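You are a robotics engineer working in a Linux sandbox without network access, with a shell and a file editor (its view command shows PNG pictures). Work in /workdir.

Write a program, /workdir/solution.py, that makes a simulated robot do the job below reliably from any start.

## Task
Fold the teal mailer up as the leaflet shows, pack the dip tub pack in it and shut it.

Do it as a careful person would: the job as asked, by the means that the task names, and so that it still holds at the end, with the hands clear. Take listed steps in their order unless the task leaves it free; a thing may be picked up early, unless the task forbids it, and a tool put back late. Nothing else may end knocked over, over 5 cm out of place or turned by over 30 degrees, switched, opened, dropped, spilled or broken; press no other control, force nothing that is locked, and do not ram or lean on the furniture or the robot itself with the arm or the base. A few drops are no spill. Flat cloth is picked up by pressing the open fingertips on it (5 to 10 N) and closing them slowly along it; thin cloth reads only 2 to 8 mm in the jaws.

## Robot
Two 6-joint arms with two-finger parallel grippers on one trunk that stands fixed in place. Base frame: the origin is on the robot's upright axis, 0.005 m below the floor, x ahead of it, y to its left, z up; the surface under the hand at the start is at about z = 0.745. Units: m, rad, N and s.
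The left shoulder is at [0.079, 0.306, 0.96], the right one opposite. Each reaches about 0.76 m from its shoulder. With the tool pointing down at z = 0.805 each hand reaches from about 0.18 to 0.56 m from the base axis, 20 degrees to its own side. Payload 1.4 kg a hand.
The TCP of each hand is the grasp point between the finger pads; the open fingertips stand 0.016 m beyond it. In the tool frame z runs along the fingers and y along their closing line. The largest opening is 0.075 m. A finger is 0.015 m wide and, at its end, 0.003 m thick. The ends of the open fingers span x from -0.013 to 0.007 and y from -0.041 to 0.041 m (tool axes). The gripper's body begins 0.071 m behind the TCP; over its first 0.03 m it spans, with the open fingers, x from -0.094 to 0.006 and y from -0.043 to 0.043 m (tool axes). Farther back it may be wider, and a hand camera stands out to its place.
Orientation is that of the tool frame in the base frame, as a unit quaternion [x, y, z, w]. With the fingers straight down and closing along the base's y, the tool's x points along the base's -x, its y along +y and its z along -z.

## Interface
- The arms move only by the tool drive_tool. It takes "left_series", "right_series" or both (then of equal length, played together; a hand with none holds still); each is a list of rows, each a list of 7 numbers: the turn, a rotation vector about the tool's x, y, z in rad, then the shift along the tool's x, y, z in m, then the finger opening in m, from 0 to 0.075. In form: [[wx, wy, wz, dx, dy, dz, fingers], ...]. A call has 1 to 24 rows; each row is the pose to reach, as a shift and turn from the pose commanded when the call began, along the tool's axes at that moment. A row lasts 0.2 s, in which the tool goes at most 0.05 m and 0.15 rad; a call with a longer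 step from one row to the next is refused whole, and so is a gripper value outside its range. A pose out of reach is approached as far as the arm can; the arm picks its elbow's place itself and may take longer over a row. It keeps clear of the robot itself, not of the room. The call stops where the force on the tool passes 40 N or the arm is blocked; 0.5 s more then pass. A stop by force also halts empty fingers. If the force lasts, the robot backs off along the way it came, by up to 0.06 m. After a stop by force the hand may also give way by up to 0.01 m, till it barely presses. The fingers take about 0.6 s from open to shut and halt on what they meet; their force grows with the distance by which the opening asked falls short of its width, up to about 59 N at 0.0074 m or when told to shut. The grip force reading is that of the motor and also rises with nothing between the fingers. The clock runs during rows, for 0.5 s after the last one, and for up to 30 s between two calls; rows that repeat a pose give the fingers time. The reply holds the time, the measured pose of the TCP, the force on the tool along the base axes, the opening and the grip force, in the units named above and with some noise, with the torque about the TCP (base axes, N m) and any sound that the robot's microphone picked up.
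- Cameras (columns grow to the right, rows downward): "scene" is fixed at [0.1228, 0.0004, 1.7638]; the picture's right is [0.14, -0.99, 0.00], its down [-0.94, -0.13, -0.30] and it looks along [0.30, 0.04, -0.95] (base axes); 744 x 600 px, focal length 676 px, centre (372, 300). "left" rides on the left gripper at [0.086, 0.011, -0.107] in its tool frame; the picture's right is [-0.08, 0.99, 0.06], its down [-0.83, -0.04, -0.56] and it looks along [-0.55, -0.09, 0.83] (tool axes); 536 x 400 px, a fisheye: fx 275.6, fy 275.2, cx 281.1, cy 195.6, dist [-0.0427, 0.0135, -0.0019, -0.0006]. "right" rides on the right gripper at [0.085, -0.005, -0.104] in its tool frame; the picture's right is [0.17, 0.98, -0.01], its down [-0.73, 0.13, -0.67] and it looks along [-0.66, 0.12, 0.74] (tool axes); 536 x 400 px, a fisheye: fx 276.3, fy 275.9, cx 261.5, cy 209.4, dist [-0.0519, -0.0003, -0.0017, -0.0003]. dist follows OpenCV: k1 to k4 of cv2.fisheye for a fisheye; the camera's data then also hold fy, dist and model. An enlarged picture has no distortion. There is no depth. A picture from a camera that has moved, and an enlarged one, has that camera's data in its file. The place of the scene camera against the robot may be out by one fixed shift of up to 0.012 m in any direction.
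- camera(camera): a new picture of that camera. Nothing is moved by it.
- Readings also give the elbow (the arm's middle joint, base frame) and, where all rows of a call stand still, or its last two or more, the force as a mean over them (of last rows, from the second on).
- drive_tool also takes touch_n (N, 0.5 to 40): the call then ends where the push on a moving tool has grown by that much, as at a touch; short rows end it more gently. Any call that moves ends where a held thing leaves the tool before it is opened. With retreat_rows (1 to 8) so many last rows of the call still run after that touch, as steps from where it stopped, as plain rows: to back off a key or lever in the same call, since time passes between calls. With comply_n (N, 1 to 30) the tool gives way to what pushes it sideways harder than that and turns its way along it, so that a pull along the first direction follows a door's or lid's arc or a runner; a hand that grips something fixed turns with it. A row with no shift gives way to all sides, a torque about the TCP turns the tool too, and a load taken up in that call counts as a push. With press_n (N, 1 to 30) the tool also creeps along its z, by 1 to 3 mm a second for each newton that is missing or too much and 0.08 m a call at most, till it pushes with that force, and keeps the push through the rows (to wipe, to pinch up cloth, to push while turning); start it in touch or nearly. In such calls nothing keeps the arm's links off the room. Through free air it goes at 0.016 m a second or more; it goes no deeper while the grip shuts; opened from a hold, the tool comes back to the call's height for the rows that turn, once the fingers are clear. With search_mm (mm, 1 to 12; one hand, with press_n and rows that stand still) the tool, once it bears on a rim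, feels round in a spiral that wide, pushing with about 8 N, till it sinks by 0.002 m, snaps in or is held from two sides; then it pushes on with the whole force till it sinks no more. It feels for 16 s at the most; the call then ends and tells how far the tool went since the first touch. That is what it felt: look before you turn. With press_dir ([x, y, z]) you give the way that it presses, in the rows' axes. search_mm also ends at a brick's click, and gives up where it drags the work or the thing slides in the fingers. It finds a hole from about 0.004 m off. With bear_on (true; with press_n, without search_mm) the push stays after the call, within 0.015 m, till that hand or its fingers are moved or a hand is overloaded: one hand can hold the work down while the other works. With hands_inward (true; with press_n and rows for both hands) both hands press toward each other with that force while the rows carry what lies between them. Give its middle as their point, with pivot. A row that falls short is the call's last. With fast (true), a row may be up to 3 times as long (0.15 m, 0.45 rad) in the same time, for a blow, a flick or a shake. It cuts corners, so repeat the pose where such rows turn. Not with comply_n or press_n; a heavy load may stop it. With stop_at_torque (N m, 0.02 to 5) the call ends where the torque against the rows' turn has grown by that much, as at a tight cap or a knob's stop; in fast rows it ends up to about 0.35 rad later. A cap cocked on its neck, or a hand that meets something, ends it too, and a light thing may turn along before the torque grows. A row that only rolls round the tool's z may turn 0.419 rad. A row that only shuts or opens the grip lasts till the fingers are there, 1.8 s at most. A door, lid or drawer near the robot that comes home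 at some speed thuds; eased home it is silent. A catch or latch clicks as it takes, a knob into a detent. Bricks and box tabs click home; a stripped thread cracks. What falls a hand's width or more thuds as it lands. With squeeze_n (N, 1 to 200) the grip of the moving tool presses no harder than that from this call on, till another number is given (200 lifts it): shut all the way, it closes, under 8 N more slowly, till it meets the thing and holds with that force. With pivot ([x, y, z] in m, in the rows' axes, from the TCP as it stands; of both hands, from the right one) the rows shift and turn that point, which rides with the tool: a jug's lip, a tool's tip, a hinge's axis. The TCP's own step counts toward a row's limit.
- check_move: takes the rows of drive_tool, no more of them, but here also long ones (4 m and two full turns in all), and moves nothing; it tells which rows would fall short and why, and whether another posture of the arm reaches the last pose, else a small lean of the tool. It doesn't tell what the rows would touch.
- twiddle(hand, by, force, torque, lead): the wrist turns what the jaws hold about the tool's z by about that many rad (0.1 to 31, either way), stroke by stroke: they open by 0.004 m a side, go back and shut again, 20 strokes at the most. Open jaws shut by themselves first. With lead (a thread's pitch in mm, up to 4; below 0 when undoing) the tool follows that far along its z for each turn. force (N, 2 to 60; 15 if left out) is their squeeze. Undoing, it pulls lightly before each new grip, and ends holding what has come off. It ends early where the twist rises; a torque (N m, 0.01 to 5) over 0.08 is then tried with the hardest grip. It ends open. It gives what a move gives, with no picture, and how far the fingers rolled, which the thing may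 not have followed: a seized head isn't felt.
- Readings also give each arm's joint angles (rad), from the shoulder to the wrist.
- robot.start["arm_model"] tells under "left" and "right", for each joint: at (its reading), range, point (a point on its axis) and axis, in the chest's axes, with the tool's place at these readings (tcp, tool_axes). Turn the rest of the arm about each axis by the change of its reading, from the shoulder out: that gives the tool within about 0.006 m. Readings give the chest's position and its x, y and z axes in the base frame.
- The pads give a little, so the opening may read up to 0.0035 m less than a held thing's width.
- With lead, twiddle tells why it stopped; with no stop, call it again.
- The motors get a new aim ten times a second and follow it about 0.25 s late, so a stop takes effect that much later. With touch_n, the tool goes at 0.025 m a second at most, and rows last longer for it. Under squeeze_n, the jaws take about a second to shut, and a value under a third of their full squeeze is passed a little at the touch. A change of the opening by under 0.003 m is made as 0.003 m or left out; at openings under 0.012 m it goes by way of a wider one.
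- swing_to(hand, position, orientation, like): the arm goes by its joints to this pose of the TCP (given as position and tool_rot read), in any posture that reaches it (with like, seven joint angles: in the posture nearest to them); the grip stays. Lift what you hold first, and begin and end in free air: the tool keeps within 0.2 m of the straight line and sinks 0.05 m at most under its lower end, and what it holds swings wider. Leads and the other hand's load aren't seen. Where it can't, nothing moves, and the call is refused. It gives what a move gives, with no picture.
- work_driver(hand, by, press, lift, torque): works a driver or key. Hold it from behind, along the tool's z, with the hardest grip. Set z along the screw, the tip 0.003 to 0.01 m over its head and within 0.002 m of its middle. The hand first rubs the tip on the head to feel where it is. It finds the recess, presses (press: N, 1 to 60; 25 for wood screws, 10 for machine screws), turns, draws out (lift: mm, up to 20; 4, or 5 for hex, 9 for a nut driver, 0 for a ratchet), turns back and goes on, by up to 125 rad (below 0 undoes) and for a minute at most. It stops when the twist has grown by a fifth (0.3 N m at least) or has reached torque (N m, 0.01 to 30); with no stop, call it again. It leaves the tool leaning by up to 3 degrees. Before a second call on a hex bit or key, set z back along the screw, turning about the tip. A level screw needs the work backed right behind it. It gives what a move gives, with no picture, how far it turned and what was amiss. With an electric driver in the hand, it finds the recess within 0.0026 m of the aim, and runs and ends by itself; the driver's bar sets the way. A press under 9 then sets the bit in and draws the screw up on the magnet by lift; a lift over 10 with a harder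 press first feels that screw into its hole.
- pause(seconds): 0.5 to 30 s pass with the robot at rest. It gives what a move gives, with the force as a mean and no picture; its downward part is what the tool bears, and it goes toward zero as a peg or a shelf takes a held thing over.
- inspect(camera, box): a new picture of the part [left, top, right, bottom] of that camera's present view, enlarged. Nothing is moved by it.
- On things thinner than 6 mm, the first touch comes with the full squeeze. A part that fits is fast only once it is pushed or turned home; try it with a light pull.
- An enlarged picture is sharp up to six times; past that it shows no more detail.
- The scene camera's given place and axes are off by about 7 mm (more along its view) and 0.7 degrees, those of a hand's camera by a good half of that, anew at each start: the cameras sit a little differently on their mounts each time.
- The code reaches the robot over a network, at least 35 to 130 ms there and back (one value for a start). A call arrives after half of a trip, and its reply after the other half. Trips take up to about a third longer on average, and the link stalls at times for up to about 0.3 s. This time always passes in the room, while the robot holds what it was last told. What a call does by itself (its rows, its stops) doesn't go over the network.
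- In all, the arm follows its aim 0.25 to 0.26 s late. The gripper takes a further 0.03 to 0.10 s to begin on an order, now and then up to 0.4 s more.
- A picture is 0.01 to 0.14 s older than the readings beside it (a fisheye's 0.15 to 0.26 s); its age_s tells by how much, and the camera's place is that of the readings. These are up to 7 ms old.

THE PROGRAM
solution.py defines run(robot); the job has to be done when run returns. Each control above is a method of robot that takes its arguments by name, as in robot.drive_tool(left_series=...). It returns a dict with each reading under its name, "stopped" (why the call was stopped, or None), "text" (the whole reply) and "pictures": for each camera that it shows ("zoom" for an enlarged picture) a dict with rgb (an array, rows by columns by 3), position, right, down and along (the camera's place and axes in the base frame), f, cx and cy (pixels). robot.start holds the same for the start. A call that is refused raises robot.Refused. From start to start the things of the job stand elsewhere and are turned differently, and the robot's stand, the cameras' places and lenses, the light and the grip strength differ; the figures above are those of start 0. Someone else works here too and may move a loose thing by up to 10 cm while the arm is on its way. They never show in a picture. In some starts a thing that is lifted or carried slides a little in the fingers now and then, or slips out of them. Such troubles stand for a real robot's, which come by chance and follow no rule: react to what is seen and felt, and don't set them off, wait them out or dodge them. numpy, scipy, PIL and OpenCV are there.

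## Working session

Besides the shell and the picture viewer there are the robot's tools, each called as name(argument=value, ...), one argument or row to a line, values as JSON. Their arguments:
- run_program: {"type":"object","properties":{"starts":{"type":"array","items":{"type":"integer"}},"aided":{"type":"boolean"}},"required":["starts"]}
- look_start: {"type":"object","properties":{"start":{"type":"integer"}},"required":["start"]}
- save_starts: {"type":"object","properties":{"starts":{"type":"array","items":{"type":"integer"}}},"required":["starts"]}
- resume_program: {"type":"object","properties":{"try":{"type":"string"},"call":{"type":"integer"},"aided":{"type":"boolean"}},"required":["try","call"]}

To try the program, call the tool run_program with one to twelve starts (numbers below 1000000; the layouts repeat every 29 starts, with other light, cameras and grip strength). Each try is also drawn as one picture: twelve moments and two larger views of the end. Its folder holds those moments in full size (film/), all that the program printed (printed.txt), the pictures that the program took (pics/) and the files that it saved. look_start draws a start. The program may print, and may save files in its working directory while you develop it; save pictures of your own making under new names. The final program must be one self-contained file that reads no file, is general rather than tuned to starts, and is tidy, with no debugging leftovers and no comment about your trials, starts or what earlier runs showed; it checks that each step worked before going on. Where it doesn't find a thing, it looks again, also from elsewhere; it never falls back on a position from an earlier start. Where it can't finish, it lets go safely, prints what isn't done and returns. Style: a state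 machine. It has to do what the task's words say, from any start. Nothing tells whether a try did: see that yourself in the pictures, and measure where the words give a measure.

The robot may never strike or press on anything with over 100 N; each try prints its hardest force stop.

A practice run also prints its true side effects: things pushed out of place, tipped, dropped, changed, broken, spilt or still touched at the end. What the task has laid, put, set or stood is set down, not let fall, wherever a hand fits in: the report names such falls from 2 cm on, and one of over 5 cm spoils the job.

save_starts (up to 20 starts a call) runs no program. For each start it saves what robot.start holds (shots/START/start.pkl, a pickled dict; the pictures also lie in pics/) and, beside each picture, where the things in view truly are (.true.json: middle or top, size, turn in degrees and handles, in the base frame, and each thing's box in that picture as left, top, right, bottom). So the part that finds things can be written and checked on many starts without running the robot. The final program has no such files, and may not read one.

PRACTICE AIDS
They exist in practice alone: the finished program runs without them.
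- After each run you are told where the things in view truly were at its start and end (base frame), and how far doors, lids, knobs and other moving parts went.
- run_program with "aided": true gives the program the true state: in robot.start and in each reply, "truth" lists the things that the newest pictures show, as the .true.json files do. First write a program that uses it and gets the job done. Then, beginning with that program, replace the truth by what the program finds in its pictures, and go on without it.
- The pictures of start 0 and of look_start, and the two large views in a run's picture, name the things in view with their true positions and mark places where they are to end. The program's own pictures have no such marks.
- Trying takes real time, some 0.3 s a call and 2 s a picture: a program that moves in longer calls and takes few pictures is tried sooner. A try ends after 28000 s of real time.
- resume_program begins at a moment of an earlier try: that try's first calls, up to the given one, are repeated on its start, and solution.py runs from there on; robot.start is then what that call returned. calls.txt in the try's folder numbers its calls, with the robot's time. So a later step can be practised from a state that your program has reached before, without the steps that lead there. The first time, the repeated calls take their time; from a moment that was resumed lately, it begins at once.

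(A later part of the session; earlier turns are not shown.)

```bash
cd /workdir && cat src/e_bench.py src/f_blank.py
```

```text
BALL = vec(0, 0, -5)
BOTH_WALLS = ('front', 'back')
RESTS = [vec(swing, 0.1, 1.75, 1.25, 1.4, 0) for swing in (-0.7, -1.2, -1.8)]


class Bench:
    """The hands and eyes at the table, with the moves that many steps share."""

    def __init__(self, robot):
        self.robot, self.hands = robot, Hands(robot)
        self.eyes = Eyes(robot, self.hands)
        self.holds, self.way_back, self.tries = dict.fromkeys(SIDES), None, Counter()

    @property
    def belief(self):
        return self.eyes.belief

    def box(self, side='right', panel='floor'):
        return Mailer(self.belief.values).frame(side, panel)

    def place(self, x, y, yaw, side='right'):
        """The frame that the mailer's floor would have at that place on the table."""
        return Frame([x, y, self.belief['table'] + 1.5], rot_z(yaw) * (SIGN[side], 1, 1))

    def where(self):
        """The place (x, y, yaw) of the floor's middle, were the floor flat on the table."""
        place = self.belief['place']
        return place - rot_z(place[2])[:, 1] * self.belief['size'][1]

    def hand(self, side):
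        """The floor's frame as seen from that side, a way to move that hand, and the mailer's size."""
        return self.box(side), partial(self.hands.move, side), *self.belief['size']

    def require(self, condition, complaint):
        if not condition:
            raise Trouble(complaint)

    def aside(self, side):
        """A point beside the mailer where the hand has room to turn."""
        x, y, _ = self.where()
        return self.place(max(x, 320), min(y, 120), -90, side).world([self.belief['size'][0] + 160, -30, 130])

    def turn_for(self, side, goal):
        """Bring the hand, beside the mailer, into the posture for a goal."""
        self.free(side)
        self.hands.move(side, goal._replace(point=self.aside(side), at=np.zeros(3), force=np.zeros(3), firm=LOOSE),
                        by_joints=True)

    def pinch(self, side, thing, widths=(1, 4.5), squeeze=200):
        self.hands.move(side, Goal(gap=0), Goal(), Goal(), squeeze_n=squeeze)
        self.holds[side] = thing
        self.check_grip(side, widths)

    def check_grip(self, side, widths=(1, 4.5)):
        self.require(widths[0] < self.hands.arms[side].gap < widths[1], f'the {side} hand has no {self.holds[side]}')

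    def let_go(self, side, spread=30, back=70):
        """Take the force off, open the jaws if they hold something, and back off."""
        arm, go = self.hands.arms[side], partial(self.hands.move, side)
        point, axes = self.hands.settle(side), arm.pose()[1]
        grips = arm.gap > arm.goal.gap + 1
        point, self.holds[side] = point + 15 * UP * (not grips), None
        go(Goal(), Goal(gap=min(75, arm.gap + spread * grips)), Goal(point, axes), Goal(point - back * axes[:, 2], axes))

    def free(self, side):
        if self.holds[side]:
            self.let_go(side)
            self.stand_by(side)

    def stand_by(self, side):
        self.hands.move(side, Goal(self.aside(side), at=np.zeros(3), firm=LOOSE))

    def look_around(self, shapes=()):
        """Clear the scene camera's view and find the mailer and the pack."""
        self.hands.go({side: [Goal(*arm.pose(min(RESTS, key=partial(self.eyes.hidden_by, side))), at=np.zeros(3), firm=EXACT)]
                       for side, arm in self.hands.arms.items()}, by_joints=True)
        self.eyes.find(shapes)
        self.pack = self.eyes.pack(self.eyes.overview)

    def centre(self, side, y=0):
        """Slide the box, which that hand holds, back to the work place if it has strayed."""
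        target = vec(self.box_x, y, -90)
        if np.any(np.abs(self.where() - target) > (12, 15, 3.5)):
            box, (tip, axes) = self.box(), self.hands.arms[side].pose()
            self.hands.move(side, self.place(*target)(box.local(tip), box.axes.T @ axes, firm=EXACT), step=8)
            self.belief.put(self.place(*target), 4, 2)

    def bear_down(self, side, press=5):
        self.hands.settle(side)
        self.hands.move(side, Goal(axes=self.hands.arms[side].pose()[1], force=-press * UP, firm=EXACT), squeeze_n=200)

    def hold_front(self, side, press=12, u=35, z=24):
        """Take the front wall from above, stand it upright and press it on the table."""
        def grip(angle, out=0, gap=None, force=0):
            R = rot_x(90 - angle)
            point = vec(u, -w, 0) + R @ (z * UP - out * down(20)[:, 2])
            return self.box(side)(point, R @ down(20), gap, -force * UP, firm=EXACT)

        if self.holds[side] != 'front wall':
            _, go, a, w, H = self.hand(side)
            self.free(OTHER[side])
            self.turn_for(side, grip(80, gap=34))
            self.eyes.look()
            angle = self.belief['front']
            go(grip(angle, H + 10))
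            go(grip(angle), step=15)
            self.pinch(side, 'front wall')
            self.centre(side)
            go(grip(angle, force=press / 2), grip(90, force=press))
            self.belief.fold('front', 89, self.belief.slop['front'])

    def hold_side(self, side):
        """Take a finished side wall from above."""
        def grip(z):
            return self.box(side)([a - RIM / 2, 0, z], rot_x(35) @ aim(0, 90), 35, firm=IN_PLANE)

        if self.holds[side] != 'side wall':
            _, go, a, w, H = self.hand(side)
            self.turn_for(side, grip(H))
            self.eyes.look()
            go(grip(H + 25))
            go(grip(25), step=10)
            self.pinch(side, 'side wall', (7, 12))
            self.centre(side)
            self.bear_down(side)

    def awkwardness(self, side, goal):
        """How many degrees the arm falls short of a goal's orientation; large if it misses the point."""
        arm = self.hands.arms[side]
        q, unmet = arm.solve(goal)
        return np.degrees(np.linalg.norm(log_rot(goal.axes.T @ arm.pose(q)[1]))) + 20 * max(0, unmet - 3)


class BlankSteps(Bench):
    """From the flat blank to standing front and back walls."""

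    FORK = 71
    VIEWPOINTS = (((200, -30, 170), aim(0, 86)), ((160, 40, 140), aim(-10, 55, -45)), ((170, -20, 90), aim(15, 35)),
                  ((120, -30, 120), aim(70, 45)), ((130, -40, 110), down(20)))

    def survey(self):
        """Find the blank, the pack and the leaflet, and calibrate both arms on the blank."""
        x, y, _ = self.where()
        pairs = []
        for point, axes in self.VIEWPOINTS:
            self.hands.go({side: [self.place(np.clip(x, 360, 400), min(y, 150), -90, side)(point, axes, 75)]
                           for side in SIDES}, by_joints=True)
            self.hands.wait(0.5)
            pairs.append([self.eyes.view(side) for side in SIDES])
        self.eyes.calibrate(pairs)
        self.look_around()
        self.leaflet = self.eyes.leaflet()
        a, w, H = self.belief['size']
        x = self.where()[0]
        self.blank_x = max(x - H, min(np.clip(x, 300, 420), self.leaflet[:, 0, 0].min() - 3 * w - 2 * H))
        self.box_x = max(x - H, np.clip(x, 375 + max(0, *[self.belief[side + ' base'][0] for side in SIDES]), 420))
        self.surveyed = True

    def is_aligned(self):
        leeway = vec(20, 30, 5) * max(1, self.tries['align', ] - 2)
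        return np.all(np.abs(self.where() - (self.blank_x, 70, -92)) < leeway)

    def align(self):
        """Drag the blank, with a fingertip on each side, to where both hands can work on it."""
        a, w, H = self.belief['size']
        start, target = self.where(), vec(self.blank_x, 70, -92)
        target[2] += 5 * np.tanh((target[2] - start[2]) / 5)
        spots = {'left': [(a + H / 2, 0)],
                 'right': [(np.interp(start[1], (100, 300), (a - 25, a + 1.5 * H)), 0), (a + 10, 2 * w + H)]}

        def touch(side, t, z, force=0):
            here, ahead = (self.place(*(start + (target - start) * s), side).world([*spots[side][0], z]) for s in (t, t + 0.1))
            frame = self.place(0, 0, (t - 0.5) * (target[2] - start[2]) - 90, side)
            pull = 0.4 * unit(ahead - here) @ frame.axes * (t > 0)
            return frame(frame.local(here), down(20), 0, force * (pull - UP), firm=LOOSE)

        if self.awkwardness('right', touch('right', 0, 3)) > 22:
            spots['right'].reverse()
        self.hands.go({side: [touch(side, 0, 70)] for side in SIDES}, by_joints=True)
        self.hands.go({side: [touch(side, 0, 15)] for side in SIDES})
        self.eyes.look()
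        self.hands.go({side: [touch(side, 0, 3, 1), touch(side, 0, 3, 6)] for side in SIDES}, step=5)
        self.hands.go({side: [touch(side, t, 3, 6) for t in np.linspace(0.01, 1, 20)] for side in SIDES})
        for side in SIDES:
            self.hands.settle(side)
        self.hands.go({side: [Goal(), touch(side, 1, 70)] for side in SIDES})
        self.look_around()

    def fold_back(self):
        """Lift the blank by its right strip, take it over by its front and roll it about the back wall's hinge."""
        self.pinch_strip(self.ease_strip())
        self.hand_over()
        self.crease_back()

    def ease_strip(self):
        """Rub the right strip's edge up with the flat of the fingers; it then stays a little off the table."""
        left, go_left, a, w, H = self.hand('left')
        box, go, *_ = self.hand('right')
        end = a + 2 * H + RIM - 1.2
        self.hands.go({'left': [left([60, 0, 70], aim(20, 62), 0)], 'right': [box([end + 15, 0, 70], aim(0, 86), 0)]},
                      by_joints=True)
        self.hands.go({'left': [left([30, 0, 14])], 'right': [box([end + 12, 0, 20], aim(0, 86), firm=EXACT)]})
        self.eyes.look()
        left, box = self.box('left'), self.box('right')
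        go_left(left([30, 0, 2], force=-UP), step=3)
        self.hands.settle('left')
        go_left(Goal(force=-10 * UP))
        self.holds['left'] = 'floor'
        go(box([end + 7, 0, 5]))
        go(box([end + 6, 0, -2.5], force=-UP), box([end - 3, 0, -2.5], force=(-1.5, 0, -1)), step=3)
        self.hands.settle('right')
        go(box(force=(-3, 0, -0.5)))
        edge = box.local(self.hands.settle('right'))

        def rub(z, force):
            return box(edge + (-z * z / 150, 0, z), force=(-force, 0, 0))

        go(*[rub(z, 3) for z in (5, 10, 16, 21, 26)], step=3)
        self.hands.wait(4)
        go(*[rub(z, 2.5) for z in (21, 16, 10, 5)], rub(5, 0), box(edge + (10, 0, 5)), step=3)
        return edge

    def pinch_strip(self, edge):
        box, go, *_ = self.hand('right')

        def scoop(u, z, dip, force=(0, 0, 0)):
            axes = rot_y(-dip) @ aim(10, 0)
            return box(edge + (u, 0, z), axes, 16, force, finger(axes, -UP, 16))

        go(scoop(8, 25, 33), scoop(5, 6, 33))
        go(scoop(4, 1, 33, -UP), scoop(-14, 1, 33, (-1.5, 0, -1)), step=3)
        go(scoop(-22, 4, 29, (-1, 0, 0)), scoop(-28, 12, 24, (-0.5, 0, 0)), step=4)
        go(box(edge + (-29, 0, 14), gap=0), squeeze_n=200)
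        self.pinch('right', 'strip')
        self.let_go('left', back=40)
        self.hands.move('left', self.box('left')([300, -20, 150], aim(10, 20), 50))

    def hand_over(self):
        """Tilt the blank up on its far end, so that the left hand can fork over the front wall and the floor."""
        box, go, a, w, H = self.hand('right')
        tip, axes = self.hands.arms['right'].pose()
        tip, axes = box.local(tip) + (3, 0, -10), rot_y(16) @ box.axes.T @ axes
        heel = vec(-60, 3 * w + 2 * H - 9, 0)
        start = self.where()
        target = vec(np.interp(start[0], (300, 420), (310, 380)), 55, -114)

        def tilted(t, pitch, roll):
            flat = self.place(*(start + (target - start) * t))
            R = flat.axes @ rot_x(-pitch) @ rot_y(-roll)
            return Frame(flat.world(heel) - R @ heel, R)

        while target[1] < 100 and self.awkwardness('right', tilted(1, 58, 10)(tip, axes, firm=EXACT)) > 1:
            target += (6, 15, -1)
        way = [tilted(*stage)(tip, axes, firm=EXACT) for stage in ((0, 1, 3), (0, 8, 14), (0.5, 30, 12), (1, 55, 10))]
        self.way_back = 'right', way[2::-1]
        go(*way[1:], step=12)
        self.check_grip('right')
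        self.belief.put(tilted(1, 54, 14), 12, 5)
        self.belief.fold(PANELS[1:], 0, 2)
        self.eyes.look()
        left, go_left, *_ = self.hand('left')
        deep, axes = vec(15, self.FORK + 6 - w - H, 0), aim(80, 0, 180)
        go_left(left(deep - 130 * axes[:, 2] + (200, 0, 40), axes, 50), by_joints=True)
        go_left(left(deep - 98 * axes[:, 2], axes, firm=EXACT))
        go_left(left(deep), step=12)
        self.pinch('left', 'blank')
        self.way_back = None
        self.let_go('right', spread=48)
        self.hands.move('right', self.place(330, 0, -90)([300, 20, 170], aim(10, 35)), by_joints=True)
        self.belief.loosen('lift', (5, 2, 2))
        self.eyes.look()

    def crease_back(self):
        """Press the back wall's hinge on the table and fold the floor far over it, so that it keeps a right angle."""
        held, go, a, w, H = self.hand('left')
        tip, axes = self.hands.arms['left'].pose()
        hinge, beyond = vec(0, w, 0), vec(0, 2 * w + 2 * H - 9, 0)
        tip, axes = held.local(tip) - hinge, held.axes.T @ axes * (1, -1, 1)
        far = np.interp(self.blank_x, (300, 420), (0, 1))
        spot = vec(310, 80, -114) + far * vec(55, 85, 14)
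        flat = self.place(*spot, 'left')

        def roll(angle, force=0, up=0, gap=None):
            """Past upright the jaws open as the card slants in them, and the palm bears on its edge."""
            lean = min(angle, np.interp(angle, (120, 145), (100, 95)) - 6 * far)
            slant = np.radians(min(angle, 137) - lean) * (gap is None)
            gap = gap or min(75, 2 * self.FORK * np.tan(slant))
            point = hinge + rot_x(-angle) @ (tip + (0, self.FORK / np.cos(slant) - self.FORK, 0))
            point += beyond - rot_x(-up) @ beyond
            return flat(point, rot_x(-lean) @ axes, gap, -force * UP, finger(axes, -UP, gap), EXACT)

        go(roll(55, up=50), roll(57, 1, 35), roll(61, 1, 20), step=12)
        go(roll(65, 2, 8), *[roll(angle, 4) for angle in (68, 80, 94)], step=8)
        self.check_grip('left')
        go(*[roll(angle, np.interp(angle, (105, 125), (4, 3))) for angle in range(96, 147, 2)], step=8)
        self.hands.wait(12)
        go(roll(130, 1), *[roll(angle, 1, gap=75) for angle in (112, 100, 85, 72)], step=8)
        self.let_go('left', back=110)
        self.hands.move('left', self.place(*spot, 'left')([200, 0, 220], down(30)))
        floor, turn = self.place(*spot), rot_x(-85)
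        self.belief.put(Frame(floor.world(hinge - turn @ hinge), floor.axes @ turn), 10, 6)
        self.belief.fold('back', 85, 8)
        self.eyes.look()

    def fold_front(self):
        """Take the front wall from above, bring the floor down at the work place and fold the wall up from it."""
        _, go, a, w, H = self.hand('left')
        start, target = self.where(), vec(self.box_x, 0, -90)
        near = vec(min(self.box_x, self.blank_x + 35), -15, -90)
        pitch = self.belief['lift'][1]
        lean = pitch + self.belief['front']

        def grip(place, pitch, lean, force=0, up=0, out=0, gap=0):
            R = rot_x(90 - lean)
            point = vec(50, w, up) + rot_x(-pitch) @ (0, -2 * w, 0) + R @ (18 * UP - out * down(20)[:, 2])
            return self.place(*place, 'left')(point, R @ down(20), gap, -force * UP, firm=EXACT)

        self.stand_by('right')
        go(grip(start, pitch, lean, out=H + 5, gap=50))
        go(grip(start, pitch, lean, gap=50), step=15)
        self.pinch('left', 'front wall')
        go(grip(start, 80, 80, up=18), grip(near - (30, 0, 0), 72, 72, up=22), grip(near, 55, 55), step=15)
        go(*[grip(near, *stage) for stage in ((40, 58, 1), (22, 65, 2), (5, 75, 2))], grip(target, 0, 80, 1), step=8)
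        go(grip(target, 0, 95, 6), grip(target, 0, 112, 6), step=8)
        self.hands.wait(5)
        go(grip(target, 0, 90, 12))
        self.check_grip('left')
        self.belief.put(self.place(*target), 8, 3)
        self.belief.fold(BOTH_WALLS, (90, 72), 8)
        self.eyes.look()
```

```bash
cd /workdir && cat src/g_sides.py src/h_pack.py src/i_lid.py
```

```text
class SideSteps(Bench):
    """The ears and the rolled side walls."""

    def fold_ear(self, side, wall):
        """Sweep an ear far into the box with a fingertip, so that it springs back to a right angle."""
        _, go, a, w, H = self.hand(side)
        k = 1 if wall == 'back' else -1
        heights, radii = {'back': ((27, 28, 22), (28, 27, 33)), 'front': ((H - 22,) * 3, (28, 33, 38))}[wall]
        headings = {'back': ((0, 60, 140), (5, 22, 45)), 'front': ((0, 90, 140), (50, 25, 15))}[wall]
        push = {'back': vec(0.2, -1.3, -0.3), 'front': vec(0.4, 1.4, 0)}[wall]

        def sweep(angle, force=0, radius=None, height=None, off=0):
            R, stages = rot_z(-k * angle), (30, 90, 150)
            lean = np.interp(angle, stages, (1, 1, 0.6)) * (90 - self.belief[wall])
            spot = radius or np.interp(angle, stages, radii), (6.5 + off) * k, height or np.interp(angle, stages, heights)
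            axes = aim(np.interp(angle, *headings), np.interp(angle, (90, 130), (41.5 - 3.5 * k, 45)))
            return self.box(side)(vec(a - 3, k * w, 0) + rot_x(-k * lean) @ R @ spot, axes, 0, force * R @ push, BALL)

        self.hold_front(OTHER[side])
        self.turn_for(side, sweep(0))
        self.eyes.look()
        off = {'back': 20, 'front': 10}[wall]
        go(sweep(0, 0, w + 20, 52, off), sweep(0, 0, 30, H - 20, off))
        go(*[sweep(angle, 0.5) for angle in (0, 30, 60, 90)], sweep(115, 1.2), sweep(135, 1.2), step=8)
        if self.hands.arms[side].lag()[2] < 6:
            self.hands.follow(side, [sweep(156, 1.2)], 2, step=8)
        self.hands.wait(8)
        go(*[sweep(angle) for angle in (135, 110, 85)], step=4)
        go(sweep(70), sweep(60, radius=70, height=H + 20), step=15)
        self.stand_by(side)
        self.belief.fold(f'{side} {wall} ear', 95, 6)
        self.eyes.look()

    def raise_strip(self, side):
        """Tip the box to get a finger under a side strip, and crease the strip so that it stays off the table."""
        _, go, a, w, H = self.hand(side)
        other, length = OTHER[side], 2 * H + RIM
        self.hold_front(other)
        self.turn_for(side, self.under(side, 0, 0))
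        self.eyes.look()
        box, hold = self.box(side), self.hands.arms[other].goal
        go(box([a + length + 30, -20, 60], aim(15, 35)), box([a + length + 14, -20, 6]))
        self.hands.move(other, Goal(), Goal(hold.point + 35 * UP), step=10)
        go(box([a + length - 15, -20, 5]), step=8)
        self.hands.move(other, Goal(hold.point), hold, step=10)
        go(*[self.under(side, angle, 2 * H - 9 - angle / 10, -20) for angle in (12, 30, 50, 62)], step=10)
        go(*[self.under(side, angle, 2 * H + out, -20) for angle, out in ((45, -14), (15, -12), (15, 25), (40, 35))], step=12)
        self.belief.fold(f'{side} outer', 24, 6)
        self.eyes.look()

    def under(self, side, angle, radius, v=0, dip=35):
        """The goal with a fingertip under a side strip that stands at that angle."""
        point = vec(self.belief['size'][0], v, 0) + rot_y(-angle) @ (radius, 0, -4)
        return self.box(side)(point, aim(15, dip), 0)

    def comb_ears(self, side):
        """Stroke the back ear down with the flat of the fingers till they lie on the front ear too."""
        _, go, a, w, H = self.hand(side)
        spot = vec(0, 18.5 - w, 0.705 * H + (0.295 * H - 3.5) * 28 / (w - 4.5))

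        def lay(angle, up=0, rub=0, press=0):
            arm = rot_x(angle - 90) @ spot
            point = arm + (a - np.interp(angle, (60, 90), (2, 8)), w - 17.5, 7 + up)
            force = rub * (rot_x(155) @ unit(arm) - (0.3, 0, 0)) - press * vec(0.15, 0, 1)
            return self.box(side)(point, aim(22, 27, -8), 0, force, vec(-11.5, 0, -28), EXACT)

        self.hold_front(OTHER[side])
        self.turn_for(side, lay(90))
        slip = 2
        for _ in range(4):
            self.eyes.look()
            start = self.belief['back'] - slip
            go(lay(start, 25))
            go(lay(start, 5), lay(start, press=2), *[lay(angle, rub=3) for angle in np.linspace(start, 90, 5)[1:]],
               lay(90, press=4), step=4)
            self.holds[side] = 'ears'
            self.belief.fold('back', 86, 8)
            self.eyes.look()
            if 84.5 < self.belief['back'] < 89.7:
                return
            slip += 88 - self.belief['back']
            go(lay(90), lay(80, 25))
            self.belief.fold('back', 75, 8)
        raise Trouble('the back wall does not come upright')

    def hold_ears(self, side):
        """Pinch both ears of a side where they meet, which keeps the front and back walls upright."""
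        def grip(z):
            return self.box(side)([a - 3, 0, z], rot_x(30) @ aim(0, 90), 45, at=vec(-8, 0, -25), firm=IN_PLANE)

        _, go, a, w, H = self.hand(side)
        self.comb_ears(OTHER[side])
        self.turn_for(side, grip(H))
        self.eyes.look()
        go(grip(H + 45))
        go(grip(35), step=10)
        self.pinch(side, 'ears')
        self.bear_down(side)

    def is_curled(self, side):
        return self.belief[f'{side} rim'] + self.belief[f'{side} inner'] > 45

    def straddle(self, side, z, gap, dip=90, force=0, out=0):
        """The goal with a finger on each face of a side wall."""
        axes, point = rot_x(40) @ aim(0, dip), (self.belief['size'][0] + 1.5 + out, 0, z)
        return self.box(side)(point, axes, gap, -force * UP, finger(axes, (1, 0, 0), gap), IN_PLANE)

    def roll_side(self, side):
        """Roll a side strip over the ears, squeeze the doubled wall and press its tabs into the floor."""
        _, go, a, w, H = self.hand(side)
        other, straddle = OTHER[side], partial(self.straddle, side)
        if other in self.locked:
            self.hold_side(other)
        elif self.is_curled(side):
            self.comb_ears(other)
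        else:
            self.hold_ears(other)
        self.turn_for(side, self.under(side, 0, 0))
        self.eyes.look()
        self.curl_strip(side)
        self.belief.fold(parts(side, 'front ear', 'back ear'), 92, 0.5)
        for squeeze in (9, 15, 18):
            go(straddle(H - 38, 18), straddle(H - 38, 18), straddle(H - 40, 32), squeeze_n=200)
            self.hands.follow(side, [straddle(H - 41, 30, force=3)], 8, step=5)
            go(*[straddle(H - 41, gap, 92) for gap in (22, 16, 10, 0, 0, 0)])
            if self.hands.arms[side].gap < 12:
                self.belief.fold(parts(side, 'outer', 'rim', 'inner'), (90, 75, 104), 5)
                self.press_tabs(side, squeeze)
            if self.hands.clicks:
                break
        self.require(self.hands.clicks, f'the tabs of the {side} wall do not click')
        self.locked.add(side)
        self.holds[side], self.hands.clicks = 'side wall', 0
        self.belief.fold(parts(side, 'front ear', 'back ear', 'outer', 'rim', 'inner'), (90, 90, 90, 80, 100), 0.5)
        self.belief.fold(BOTH_WALLS, 89.5, 0.3)
        self.bear_down(side)

    def curl_strip(self, side):
        """Stand a side strip up and lead its far half round and down into the box with open jaws."""
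        box, go, a, w, H = self.hand(side)
        straddle = partial(self.straddle, side)

        def curl(angle, gap, dip, force=0, outer=90, off=0):
            axes, R = rot_x(40) @ aim(0, dip), rot_y(90 - outer - angle)
            point = vec(a, 0, 0) + rot_y(90 - outer) @ (-3 * min(1, angle / 90), 0, H) + R @ (3 + off, 0, 30)
            return box(point, axes, gap, R @ (-force, 0, 0), finger(axes, (-1, 0, 0), gap), IN_PLANE)

        outer, rim, inner = (self.belief[hinge] for hinge in parts(side, 'outer', 'rim', 'inner'))
        if rim + inner > 145:
            go(straddle(H + 30, 55, out=14))
            go(straddle(H - 25, 55, out=14), straddle(H - 38, 32), step=8)
            return
        if self.is_curled(side):
            go(curl(rim + inner, 55, 45, outer=outer, off=45))
            go(curl(rim + inner, 55, 45, outer=outer, off=3), curl(92, 48, 55, outer=70, off=2), step=8)
        else:
            go(self.under(side, 8, 2 * H + 25, -20))
            go(self.under(side, 12, 2 * H - 10, -20), self.under(side, 30, 2 * H - 12, -13), self.under(side, 50, 2 * H - 14, -7),
               self.under(side, 70, H + 36, 0, 42), curl(-20, 15, 50), curl(0, 30, 55, 1), step=8)
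            go(curl(30, 40, 60, 2), curl(60, 40, 65, 2), step=6)
        self.belief.fold(parts(side, 'outer', 'rim', 'inner'), (48, 57, 58), 5)
        go(curl(90, 40, 68, 2), curl(112, 36, 75, 2), curl(135, 30, 82, 2), step=6)
        go(straddle(H - 32, 28, 88, 2), straddle(H - 40, 28, 90, 2), step=5)

    def press_tabs(self, side, squeeze):
        """Take the doubled wall higher up and slide down it with a light grip till both tabs have clicked."""
        go, point = partial(self.hands.move, side), self.hands.settle(side)
        go(Goal(gap=16), Goal(), Goal(point + (26 - self.box().local(point)[2]) * UP), step=6)
        go(Goal(gap=0), Goal(), Goal())
        go(Goal(), Goal(), squeeze_n=squeeze)
        for force in (16, 22, 26, 30):
            go(Goal(force=-force * UP))
            if self.hands.clicks > 1 or self.box().local(self.hands.settle(side))[2] < 6:
                break


class PackSteps(Bench):
    """Handling the dip tub pack, which the right hand takes across its middle."""

    GRIP = vec(0, 0, 16)
    GRIP_WIDTHS = (34, 54)

    def pack_corners(self, place, margin=0):
        return place[:2] + vec((1, 1), (1, -1), (-1, 1), (-1, -1)) * (68 + margin, 24 + margin) @ rot_z(place[2])[:2, :2].T

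    def is_clear(self, place, margin=0):
        """Whether the pack, at that place, leaves the hands and the mailer room."""
        corners = self.pack_corners(place, margin)
        return corners[:, 0].min() > self.box_x + 95 and corners[:, 1].max() < -190

    def grasp(self, place, up=0, firm=IN_PLANE):
        lean = np.interp(np.linalg.norm(place[:2] - self.hands.arms['right'].points[0, :2]), (470, 560), (20, 35))
        return self.place(*place)(self.GRIP + up * UP, down(lean), firm=firm)

    def handier(self, place, firm=IN_PLANE):
        """How awkward the grasp at a place is, and the place turned the way round that suits the hand."""
        turned = [place + (0, 0, turn) for turn in (0, 180)]
        return min(((self.awkwardness('right', self.grasp(p, firm=firm)) + 3 * np.sin(np.radians(p[2])), p) for p in turned),
                   key=lambda option: option[0])

    def find_pack(self):
        """Look for the pack from above, then with the right hand's camera from several places."""
        for side in SIDES:
            self.free(side)
        self.look_around()
        for x, y in ((300, -350), (420, -300), (420, -150)):
            if self.pack is None:
                self.hands.move('right', self.place(x, y, -90)([0, 0, 260], aim(0, 80), 75), by_joints=True)
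                self.pack = self.eyes.pack(self.eyes.view('right'))
        self.require(self.pack is not None, 'the pack is not to be seen')

    def take_pack(self, firm):
        """Grasp the pack; returns its place and the tool's axes in its frame."""
        go = partial(self.hands.move, 'right')
        place = self.handier(self.pack, firm)[1]
        go(self.grasp(place, 85, firm)._replace(gap=75), by_joints=True)
        self.pack = None
        for above, below in ((85, 38), (38, 0)):
            seen = self.eyes.pack(self.eyes.view('right'))
            if seen is not None or below:
                self.require(seen is not None and np.linalg.norm(seen[:2] - place[:2]) < 28, 'the pack is not where it was')
                place = vec(*seen[:2], place[2] + (seen[2] - place[2] + 90) % 180 - 90)
            go(self.grasp(place, above - 5, firm), self.grasp(place, below, firm), step=12)
        self.require(self.hands.arms['right'].lag()[2] > -10, 'the fingers stand on the pack')
        self.pinch('right', 'pack', self.GRIP_WIDTHS, squeeze=12)
        self.way_back = 'right', [self.grasp(place, 15, firm), self.grasp(place, 0, firm)]
        return self.place(*place).axes.T @ self.hands.arms['right'].goal.axes

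    def set_pack_down(self, goal):
        self.hands.move('right', goal._replace(force=-1.5 * UP), step=10)
        self.holds['right'] = self.way_back = None
        self.hands.move('right', Goal(gap=self.hands.arms['right'].gap + 16), Goal(), Goal(goal.point + 75 * UP, firm=LOOSE))

    def park_pack(self):
        """Set the pack down where it is out of the way and easy to take."""
        spots = [vec(self.box_x + x, y, yaw) for x in range(130, 200, 10) for y in (-235, -255, -275)
                 for yaw in range(-180, -89, 15)]
        spot = min((spot for spot in spots if self.is_clear(spot, 8)), key=lambda spot: (
            self.awkwardness('right', self.grasp(spot)) + spot[0] / 30 - spot[1] / 10
            + sum(max(0, 45 + cv2.pointPolygonTest(self.leaflet, corner, True)) for corner in self.pack_corners(spot))))
        self.take_pack(vec(90, 10, 600))
        self.hands.move('right', Goal(self.hands.arms['right'].goal.point + 15 * UP, force=UP))
        self.hands.move('right', self.grasp(spot, 15)._replace(force=UP), step=20)
        self.check_grip('right', self.GRIP_WIDTHS)
        self.set_pack_down(self.grasp(spot))
        self.look_around()

    def is_packed(self):
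        """Whether the pack lies within the walls."""
        box = self.box()
        corners = (self.pack_corners(self.pack, -8) - box.origin[:2]) @ box.axes[:2, :2]
        return np.all(np.abs(corners) < self.belief['size'][:2])

    def room_lacking(self):
        """How far the box would have to move left for the hand to reach the pack past it."""
        return self.pack_corners(self.pack)[:, 1].max() + 175 - self.where()[1]

    def make_room(self):
        y = self.where()[1] + self.room_lacking() + 30
        self.hold_side('left')
        self.centre('left', y)
        self.find_pack()

    def put_pack_in(self):
        _, go, a, w, H = self.hand('right')
        axes = self.take_pack(IN_PLANE)

        def carry(u, v, z, tilt=0):
            """The tilt keeps the wrist off the upright lid."""
            return self.box()(self.GRIP + (u, v, z), rot_x(tilt) @ axes, force=UP, firm=EXACT)

        go(Goal(self.hands.arms['right'].goal.point + 15 * UP, force=UP), carry(a + 150, w, 15), carry(a + 120, -15, 15), step=20)
        self.eyes.look()
        self.check_grip('right', self.GRIP_WIDTHS)
        self.way_back[1][:0] = carry(a + 120, -15, H + 14), carry(a + 150, w, 15)
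        go(carry(a + 90, -15, H + 17, 9), carry(20, -5, H + 17, 9), carry(0, 3, H + 13, 9), step=20)
        self.check_grip('right', self.GRIP_WIDTHS)
        self.set_pack_down(carry(0, 4, 6, 8))
        go(self.box()([a + 30, -40, 120]))
        self.stand_by('right')
        self.look_around()


class LidSteps(Bench):
    """The flap, the wings and shutting the lid."""

    def fold_flap(self):
        """Pinch the flap from above and twist it toward the front."""
        self.hold_side('right')
        _, go, a, w, H = self.hand('left')

        def grip(lid, flap, radius=16, gap=0, force=0, u=a - 32):
            R = rot_x(self.belief['back'] - 90 + lid)
            point = vec(u, w, H) + R @ ((2 * w - 3) * UP + radius * rot_x(flap) @ UP)
            return self.box('left')(point, R @ rot_x(flap) @ down(25), gap, R @ (0, force, 0), firm=IN_PLANE)

        self.turn_for('left', grip(0, 0, gap=50))
        self.eyes.look()
        lid, flap = self.belief['lid'], self.belief['flap']
        go(grip(lid, flap, 25, 50, u=a + 130)._replace(firm=LOOSE), grip(lid, flap, 22, 50, u=a + 15))
        go(grip(lid, flap, gap=50), step=12)
        self.pinch('left', 'flap')
        go(*[grip(lid, flap, force=1) for lid, flap in ((0, 20), (-5, 50), (-10, 75), (-15, 100))], step=8)
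        self.hands.wait(6)
        go(grip(-5, 65), step=12)
        go(grip(-3, 60, gap=35), grip(-3, 60, 50, 35, u=a + 50))
        self.holds['left'] = None
        self.stand_by('left')
        self.belief.fold('flap', 56, 6)
        self.eyes.look()

    def crease_wing(self, side):
        """Pinch a wing and twist it through the stiff first part of its fold."""
        def grip(angle, radius=26, gap=0):
            point = vec(a - 10.7, w, H + 58) + rot_z(-angle) @ (radius, 0, 0)
            return self.box(side)(point, aim(angle, 38, -90), gap, firm=EXACT)

        _, go, a, w, H = self.hand(side)
        self.hold_front(OTHER[side], 14)
        self.turn_for(side, grip(0, gap=40))
        go(grip(0, H + 50, 40)._replace(firm=LOOSE))
        self.eyes.look()
        angle = self.belief[f'{side} wing']
        go(grip(angle, H + 5, 40), grip(angle, gap=40), step=15)
        self.pinch(side, 'wing')
        go(grip(30), grip(45), grip(58), step=6)
        self.hands.wait(3)
        go(grip(35), grip(32, gap=30), grip(32, H + 10, 30), step=12)
        self.holds[side] = None
        self.belief.fold(f'{side} wing', 30, 6)
        self.eyes.look()

    def fold_wing(self, side):
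        """Push a wing in with one finger of the open jaws, then close them on it and the lid."""
        _, go, a, w, H = self.hand(side)

        def jaws(u, v, gap=50, force=(0, 0, 0)):
            return self.box(side)([a - 10.7 + u, w + v, H + 44], aim(0, 20, -90), gap, force, vec(0, gap / 2, 0), EXACT)

        def sweep(angle, force):
            R = rot_z(-angle)
            return jaws(*(R @ (28, 3, 0))[:2], force=R @ (0, -force, 0))

        self.hold_front(OTHER[side], 14)
        self.turn_for(side, sweep(0, 0))
        go(jaws(H + 50, 15)._replace(firm=LOOSE))
        self.eyes.look()
        go(jaws(H + 10, 15), jaws(26, 15))
        go(sweep(30, 0), step=8)
        self.hands.follow(side, [sweep(angle, 2) for angle in (55, 80, 100)], 2, step=8)
        go(sweep(115, 1.5), jaws(-25, -28, 50, (-1.5, 0, 0)), step=8)
        go(*[jaws(-25, v, gap, (-1, 0, 0)) for v, gap in ((-28, 30), (-19, 21), (-11, 13))], step=5)
        self.hands.wait(8)
        self.require(self.hands.arms[side].gap < 20, f'the {side} wing stands across the jaws')
        go(jaws(-25, -19, 21), jaws(-25, -28, 30), jaws(-20, -29, 34), jaws(10, -29, 34), step=2)
        go(jaws(60, -30))
        self.stand_by(side)
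        self.eyes.look(4, f'{side} wing', (97, 50))

    def back_up(self, side):
        """Lay the closed fingers against the back wall, so that the box cannot slide away."""
        def behind(u, v):
            return self.box(side)([u, w + v, 28], aim(-10, 30), 0, at=BALL)

        _, go, a, w, H = self.hand(side)
        self.turn_for(side, behind(0, 0))
        go(behind(a + 50, 22))
        self.eyes.look()
        go(behind(30, 18))
        go(behind(22, 9), step=5)
        self.holds[side] = 'back wall'
        self.eyes.look()

    def shut_lid(self):
        """Hold flap and lid in the V of the open jaws, swing them down till the flap is in, and press the lid home."""
        side = max(SIDES, key=lambda side: cv2.pointPolygonTest(self.leaflet, self.box(side).world([200, 200, 0])[:2], True))
        _, go, a, w, H = self.hand(side)

        def tuck(lid, flap, gap=33, force=0, up=0, u=-12):
            R = rot_x(lid)
            point = vec(u, w, H) + R @ ((2 * w - 3 + up) * UP + rot_x(flap) @ (0, 1.5, 29))
            axes = rot_x(max(0, lid - 25)) @ down(20)
            return self.box(side)(point, axes, gap, force * R @ (0, -0.2, -1), finger(down(20), (0, -1, 0), gap), IN_PLANE)

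        def press(lid, lean, gap, force=0):
            point, axes = vec(-12, w, H) + rot_x(lid) @ (0, 2, 2 * w - 27), rot_x(lean) @ down(20)
            return self.box(side)(point, axes, gap, -force * UP, finger(down(20), (0, 1, 0), gap), IN_PLANE)

        def both(goal, brace=0):
            self.hands.go({side: [goal], OTHER[side]: [self.box()(force=(0, -brace, 0))]}, step=8)

        self.free(OTHER[side])
        self.turn_for(side, tuck(0, 60, 40))
        self.back_up(OTHER[side])
        start, flap = self.belief['lid'], self.belief['flap']
        go(tuck(start, flap, 40, up=30, u=a + 130)._replace(firm=LOOSE), tuck(start, flap, 40, up=30))
        for lid, flap, gap, force in ((0, flap + 4, 40, 1), (4, 88, 40, 2.5), (12, 108, 36, 3.5), (25, 113, 33, 3),
                                      *[(lid, 113, 33, 2.5) for lid in (40, 55, 62, 70)]):
            lid = max(lid, start - lid / 4)
            both(tuck(lid, flap, gap, force), 0.8 * force * np.sin(np.radians(lid)))
            self.require(np.linalg.norm(self.hands.arms[side].lag()) < 20, 'the lid does not swing down')
        self.require(self.hands.arms[side].lag()[2] > -9, 'the flap does not go in')
        both(press(71, 30, 33, 1))
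        go(press(73, 10, 36, 1), press(75, 0, 42, 1), step=8)
        go(press(80, -4, 42, 1.5), press(90, -4, 42, 2), press(90, -4, 42, 7), step=5)
        self.hands.wait(10)
        go(press(90, -4, 42), press(70, 0, 42), self.box(side)([0, -w, H + 100]), step=10)
        self.stand_by(side)
        self.free(OTHER[side])
        self.eyes.look(10, ('lid', 'flap'), ((91, 88), (78, 95), (65, 100), (54, 50), (35, 65), (10, 65)))
```

```bash
cd /workdir && cat src/j_job.py src/z_dbg.py; cat lg.sh
```

```text
class Job(BlankSteps, SideSteps, PackSteps, LidSteps):
    """The state machine. Each state is one step, and the next is chosen from how the mailer looks after it."""

    TRIES = 4

    def __init__(self, robot):
        super().__init__(robot)
        self.surveyed, self.lost, self.pack, self.locked = False, True, None, set()

    def next_state(self):
        angle = self.belief
        if self.lost:
            return 'take_stock',
        if not self.surveyed:
            return 'survey',
        if max(angle['back'], angle['front']) < 45:
            if self.pack is None:
                return 'find_pack',
            if not self.is_clear(self.pack) or self.handier(self.pack)[0] > 20:
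                return 'park_pack',
            return ('fold_back',) if self.is_aligned() else ('align',)
        if angle['lift'][1] > 30:
            return 'fold_front',
        open_sides = [side for side in ('right', 'left') if side not in self.locked]
        for side in [side for side in open_sides if not self.is_curled(side)]:
            for wall in BOTH_WALLS:
                if angle[f'{side} {wall} ear'] < 78:
                    return 'fold_ear', side, wall
            if angle[f'{side} outer'] < 14:
                return 'raise_strip', side
        if open_sides:
            return 'roll_side', open_sides[-1]
        if angle['lid'] > 25:
            return None if angle['lid'] > 85 and angle['flap'] > 75 else ('shut_lid',)
        if angle['flap'] < 35:
            if self.pack is None or any(self.holds.values()):
                return 'find_pack',
            if self.is_packed():
                return 'fold_flap',
            return ('make_room',) if self.room_lacking() > 0 else ('put_pack_in',)
        for side in ('right', 'left'):
            if angle[f'{side} wing'] < 84:
                return 'fold_wing' if angle[f'{side} wing'] > 18 else 'crease_wing', side
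        return 'shut_lid',

    def release(self):
        """Set down what is carried, let go and take both hands away."""
        if self.way_back:
            (side, goals), self.way_back = self.way_back, None
            self.attempt(self.hands.move, side, *goals, step=12)
        for side in sorted(SIDES, key=lambda side: bool(self.holds[side])):
            if self.surveyed and np.linalg.norm(self.hands.arms[side].pose()[0] - self.box().origin) < 280:
                self.attempt(self.let_go, side)
                self.attempt(self.stand_by, side)
            self.attempt(self.hands.park, side)

    def take_stock(self):
        """Find the mailer and the pack afresh."""
        self.release()
        back = self.belief['back']
        shapes = [(back, 0), (back, back)] if max(back, self.belief['front']) > 45 else [(0, 0), (35, 0), (70, 0), (75, 75)]
        self.look_around(shapes if self.surveyed else ())
        self.lost = False

    def attempt(self, action, *arguments, **options):
        try:
            action(*arguments, **options)
        except (Trouble, self.robot.Refused) as trouble:
            print(f'{action.__name__}: {trouble}')
            self.lost = True

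    def step(self, state):
        self.tries[state] += 1
        self.attempt(getattr(self, state[0]), *state[1:])

    def run(self):
        while (state := self.next_state()) and self.tries[state] < self.TRIES:
            self.step(state)
        self.release()
        print('Not done:', ' '.join(state)) if state else print('The mailer is folded, packed and shut.')


def run(robot):
    Job(robot).run()


import io, pickle, sys, time, traceback, zlib
LONG = dict(zip(PANELS[1:], ['front wall', 'back wall', 'lid', 'tuck flap'] + [f'{s} {p}' for s in SIDES for p in ('front ear', 'back ear', 'outer wall', 'wall top', 'inner wall', 'lid wing')]))
SHORT = dict(zip(PANELS[1:], ['F', 'B', 'lid', 'flap'] + [s + p for s in 'LR' for p in ('fe', 'be', 'o', 't', 'i', 'w')]))
class D: truth = {}; shown = {}; calls = 0; looks = 0; job = None; out = None; clock = 0; fails = 0
class Halt(BaseException): pass
def fmt(v, n=0): return ('[' + ' '.join(f'{x:.{n}f}' for x in v) + ']').replace('-0 ', '0 ').replace('-0]', '0]')
def log(*a):
    if D.out: print(*a, file=D.out, flush=True)
class Counted:
    def __init__(self, robot):
        self.r, self.start, self.Refused = robot, robot.start, robot.Refused; self.hear(robot.start)
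    def hear(self, r):
        D.truth.update({t['name'].replace('teal mailer ', ''): t for t in r.get('truth') or []}); D.clock = r.get('clock', D.clock)
        if r.get('heard'): log('   HEARD', r['heard'])
        if r.get('stopped'): log('   STOP', r['stopped'][:70])
    def __getattr__(self, name):
        def call(**k):
            D.calls += 1; r = getattr(self.r, name)(**k); self.hear(r)
            if name == 'check_move' and 'short' in r['text']: log('   CHECK', r['text'][:6] + r['text'][r['text'].find('('):][:80])
            return r
        return call
class Pk(pickle.Pickler):
    def persistent_id(self, o):
        if isinstance(o, Counted): return 'robot'
        if isinstance(o, type) and o.__module__ == __name__: return o.__name__
def dumps(o):
    f = io.BytesIO(); Pk(f).dump(o); return zlib.compress(f.getvalue(), 1)
def loads(b, robot=None):
    class U(pickle.Unpickler):
        def persistent_load(self, n): return robot if n == 'robot' else globals()[n]
    return U(io.BytesIO(zlib.decompress(b))).load()
def wrap(cls):
    def deco(f):
        old = getattr(cls, f.__name__); setattr(cls, f.__name__, lambda self, *a, **k: f(self, partial(old, self), *a, **k))
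    return deco
@wrap(View)
def __init__(self, old, name, picture, arms, white):
    old(name, picture, arms, white); self.white = white
View.__getstate__ = lambda s: dict(s.__dict__, teal=None, red=None, rgb=cv2.imencode(*D.codec(s.rgb))[1])
def _set(s, d):
    s.__dict__.update(d); s.rgb = cv2.imdecode(s.rgb, 1); s.teal, s.red = colours(s.rgb / s.white)
View.__setstate__ = _set
def caller():
    return next(f'{f.name}:{f.lineno}' for f in traceback.extract_stack()[-2::-1] if f.name not in ('go', 'move', '<lambda>', 'update', 'take_in', 'look', 'find', 'plan', '<dictcomp>'))
def truths():
    m = D.truth.get('teal mailer'); out = ''
    if not m: return ''
    now = np.r_[np.array(m['centre']) * 1000, m['yaw'], m['tilt']]
    if np.abs(now - D.shown.get('m', 0)).max() > 1.5: D.shown['m'] = now; out += 'm' + fmt(now) + ' '
    for h, n in LONG.items():
        if n in D.truth and abs(D.truth[n]['now'] - D.shown.get(n, 0)) > 1.9: D.shown[n] = D.truth[n]['now']; out += f"{SHORT[h]}={D.shown[n]:.0f} "
    return out
@wrap(Hands)
def go(self, old, goals, *a, **k):
    try: old(goals, *a, **k)
    finally:
        out = ''
        for s in goals:
            arm = self.arms[s]; F = D.job.place(*D.job.where(), s); tip, R = arm.pose()
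            out += f"{s[0]}{fmt(F.local(tip + R @ arm.goal.at))} e{fmt(-arm.lag() @ F.axes)} F{fmt(arm.push() @ F.axes)} " + (f'g{arm.gap:.1f} ' if arm.gap > .3 else '')
            D.moves.append((caller(), s, arm.q, arm.command, arm.way, arm.goal.force))
        log(' ', caller(), out + truths())
@wrap(Belief)
def update(self, old, views):
    D.looks += 1; t = time.time()
    if D.out: D.codec = lambda im: ('.png', im); open(f'look_{D.looks}.bin', 'wb').write(dumps((self, views, D.truth, caller())))
    ok = old(views); c = self.agreement(views, self.values).sum(1); m = D.truth.get('teal mailer'); out = ''
    if m: out = 'd' + fmt(Mailer(self.values).origins[0] - np.array(m['centre']) * 1000) + f" dyaw{self['place'][2] - m['yaw']:.0f} "
    if np.abs(self['lift']).max() > 1: out += 'lift' + fmt(self['lift']) + ' '
    for h, n in LONG.items():
        true = D.truth.get(n, {}).get('now')
        if true is None: out += f'{SHORT[h]}:{self[h]:.0f} ' * bool(abs(self[h]) > 4 and self.slop[h] > 1)
        elif abs(true - self[h]) > 3.5 or h in BOTH_WALLS and true > 5: out += f'{SHORT[h]}:{self[h]:.0f}/{true:.0f} '
    log(f'  LOOK{D.looks}', caller(), 'ok' if ok else 'BAD', f'{c[1]:.0f}/{c[0]:.0f}', fmt(self['place']), out, f'{time.time() - t:.0f}s')
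    return ok
@wrap(Eyes)
def pack(self, old, view):
    p = old(view); t = D.truth.get('dip tub pack')
    log('  PACK', view.name, p is not None and fmt(p), t and fmt([*np.array(t['centre']) * 1000, t['yaw'], t['tilt']])); return p
@wrap(Job)
def step(self, old, state):
    name = '_'.join(state); D.codec = lambda im: ('.png', im * 0)
    open(f'mark_{D.calls}.bin', 'wb').write(dumps((self, D.truth, D.calls, D.looks)))
    log(f'STATE {name} call {D.calls} t={D.clock:.0f} real={time.time() - D.t0:.0f}')
    if any(name.startswith(s) for s in HALT): raise Halt(name)
    lost = self.lost; old(state)
    if self.lost:
        D.fails += 1; log('FAILED', name)
        if D.fails > FAILS: raise Halt('failed ' + name)
_print = print
def print(*a, **k):
    _print(*a, **k)
    if not k: log('PRINT', *a)
def run(robot):
    D.out, D.moves, D.t0 = open('log.txt', 'w'), [], time.time(); robot = Counted(robot)
    if STATE:
        D.job, truth, D.calls, D.looks = loads(STATE, robot); D.truth = {**truth, **D.truth}
    else: D.job = Job(robot)
    try: D.job.run()
    except Halt as e: print('HALT', e)
    except Exception: print(traceback.format_exc()[-500:])
    pickle.dump(D.moves, open('moves.pkl', 'wb')); D.out.close()
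# lg.sh RUN "STARTS" regex
for s in $2; do echo "# $s"; grep -E "$3" /workdir/runs/$1_start$s/log.txt | grep -v -E "^  (turn_for|stand_by|look_around|survey|let_go)" | sed -E 's/^ +//; s/  [0-9]+s$//; s/dyaw-?0 //; s/^(LOOK[0-9]+) [a-z_]+:[0-9]+/\1/; s/^[a-z_]+:[0-9]*([0-9]{2}) /\1 /' | cut -c1-140; done
```

```bash
cd /workdir; for s in 20 2; do echo "#### $s"; awk '/STATE shut_lid/{p=1} p' runs/089_start$s/log.txt | grep -v -E "^  (turn_for|stand_by|look_around|let_go)" | sed -E 's/^ +//' | cut -c1-170 | head -40; done
```

```text
#### 20
STATE shut_lid call 667 t=874 real=2078
back_up:1560 r[145 75 26] e[0 -2 -2] F[0 0 1] 
LOOK54 back_up:1561 ok 335/369 [487 -7 -92] d[-16 -1 0] dyaw-0 F:89/90 B:89/90  1s
back_up:1562 r[29 71 26] e[-1 -2 -2] F[0 1 1] 
back_up:1563 r[22 64 26] e[0 0 -2] F[0 0 0] m[446 -4 739 -93 0] 
LOOK55 back_up:1565 ok 319/367 [486 -7 -93] d[-15 -1 0] dyaw0 F:89/90 B:89/90  0s
shut_lid:1589 l[-18 24 212] e[-5 -3 0] F[2 0 3] g40.8 
both:1583 l[-12 24 178] e[0 -3 -3] F[2 -2 6] g41.0 r[24 63 26] e[0 -3 -2] F[0 0 0] flap=60 
both:1583 l[-14 20 176] e[-1 1 10] F[0 0 -4] g41.0 r[23 67 29] e[-1 1 0] F[0 0 0] 
both:1583 l[-17 17 173] e[-5 10 23] F[-1 1 -11] g36.0 r[24 64 25] e[0 -2 -3] F[0 -1 0] m[445 -4 741 -93 1] 
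PRINT shut_lid: the lid does not swing down
FAILED shut_lid
STATE take_stock call 696 t=909 real=2131
LOOK56 look_around:938 ok 78/108 [382 -7 -272] d[-5 -1 0] dyaw-180 F:89/90 B:89/90 lid:28/1  1s
LOOK57 look_around:938 BAD 7/175 [996 348 -99] d[552 356 56] dyaw-7 lift[0 89 0] F:89/90 B:89/90  1s
LOOK58 look_around:938 BAD 61/125 [380 -8 -271] d[-7 -1 0] dyaw-179 F:89/90 B:89/90 lid:28/1  1s
PRINT take_stock: the mailer does not look as expected
FAILED take_stock
STATE take_stock call 710 t=924 real=2155
LOOK59 look_around:938 ok 77/108 [382 -7 -272] d[-5 -1 0] dyaw-180 F:89/90 B:89/90 lid:28/1  0s
LOOK60 look_around:938 BAD 8/168 [996 352 -96] d[552 360 56] dyaw-4 lift[0 89 0] F:89/90 B:89/90 lid:28/1  1s
LOOK61 look_around:938 BAD 58/125 [380 -8 -272] d[-7 -2 0] dyaw-180 F:89/90 B:89/90 lid:28/1  0s
PRINT take_stock: the mailer does not look as expected
FAILED take_stock
PRINT HALT failed take_stock
#### 2
STATE shut_lid call 776 t=966 real=2353
back_up:1560 r[153 81 28] e[0 3 0] F[0 0 0] 
LOOK64 back_up:1561 ok 319/381 [477 0 -90] d[-2 2 -1] dyaw0 F:90/90 B:90/90  0s
back_up:1562 r[28 69 28] e[-2 -6 0] F[5 -3 6] 
back_up:1563 r[23 63 24] e[1 -3 -4] F[0 0 0] m[409 -1 737 -94 0] 
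LOOK65 back_up:1565 ok 302/361 [468 -3 -94] d[3 1 -1] dyaw0 F:90/90 B:90/90 flap:55/58  1s
shut_lid:1589 l[-17 23 209] e[-5 -1 0] F[0 1 -1] g40.6 
both:1583 l[-13 18 177] e[0 -8 -1] F[0 1 0] g40.6 r[18 79 30] e[-1 4 2] F[0 0 -1] m[410 0 739 -94 2] flap=80 
both:1583 l[-12 10 169] e[0 -9 6] F[0 1 -3] g40.6 r[19 75 27] e[0 0 -1] F[0 0 0] m[410 0 737 -94 0] flap=88 
both:1583 l[-13 9 165] e[-1 2 18] F[-1 1 -8] g37.6 r[18 73 27] e[-1 -2 -1] F[0 0 0] 
both:1583 l[-14 5 161] e[-2 15 29] F[-2 1 -12] g34.6 r[20 74 26] e[1 -2 -2] F[0 -1 0] lid=5 flap=90 
PRINT shut_lid: the lid does not swing down
FAILED shut_lid
PRINT HALT failed shut_lid
```

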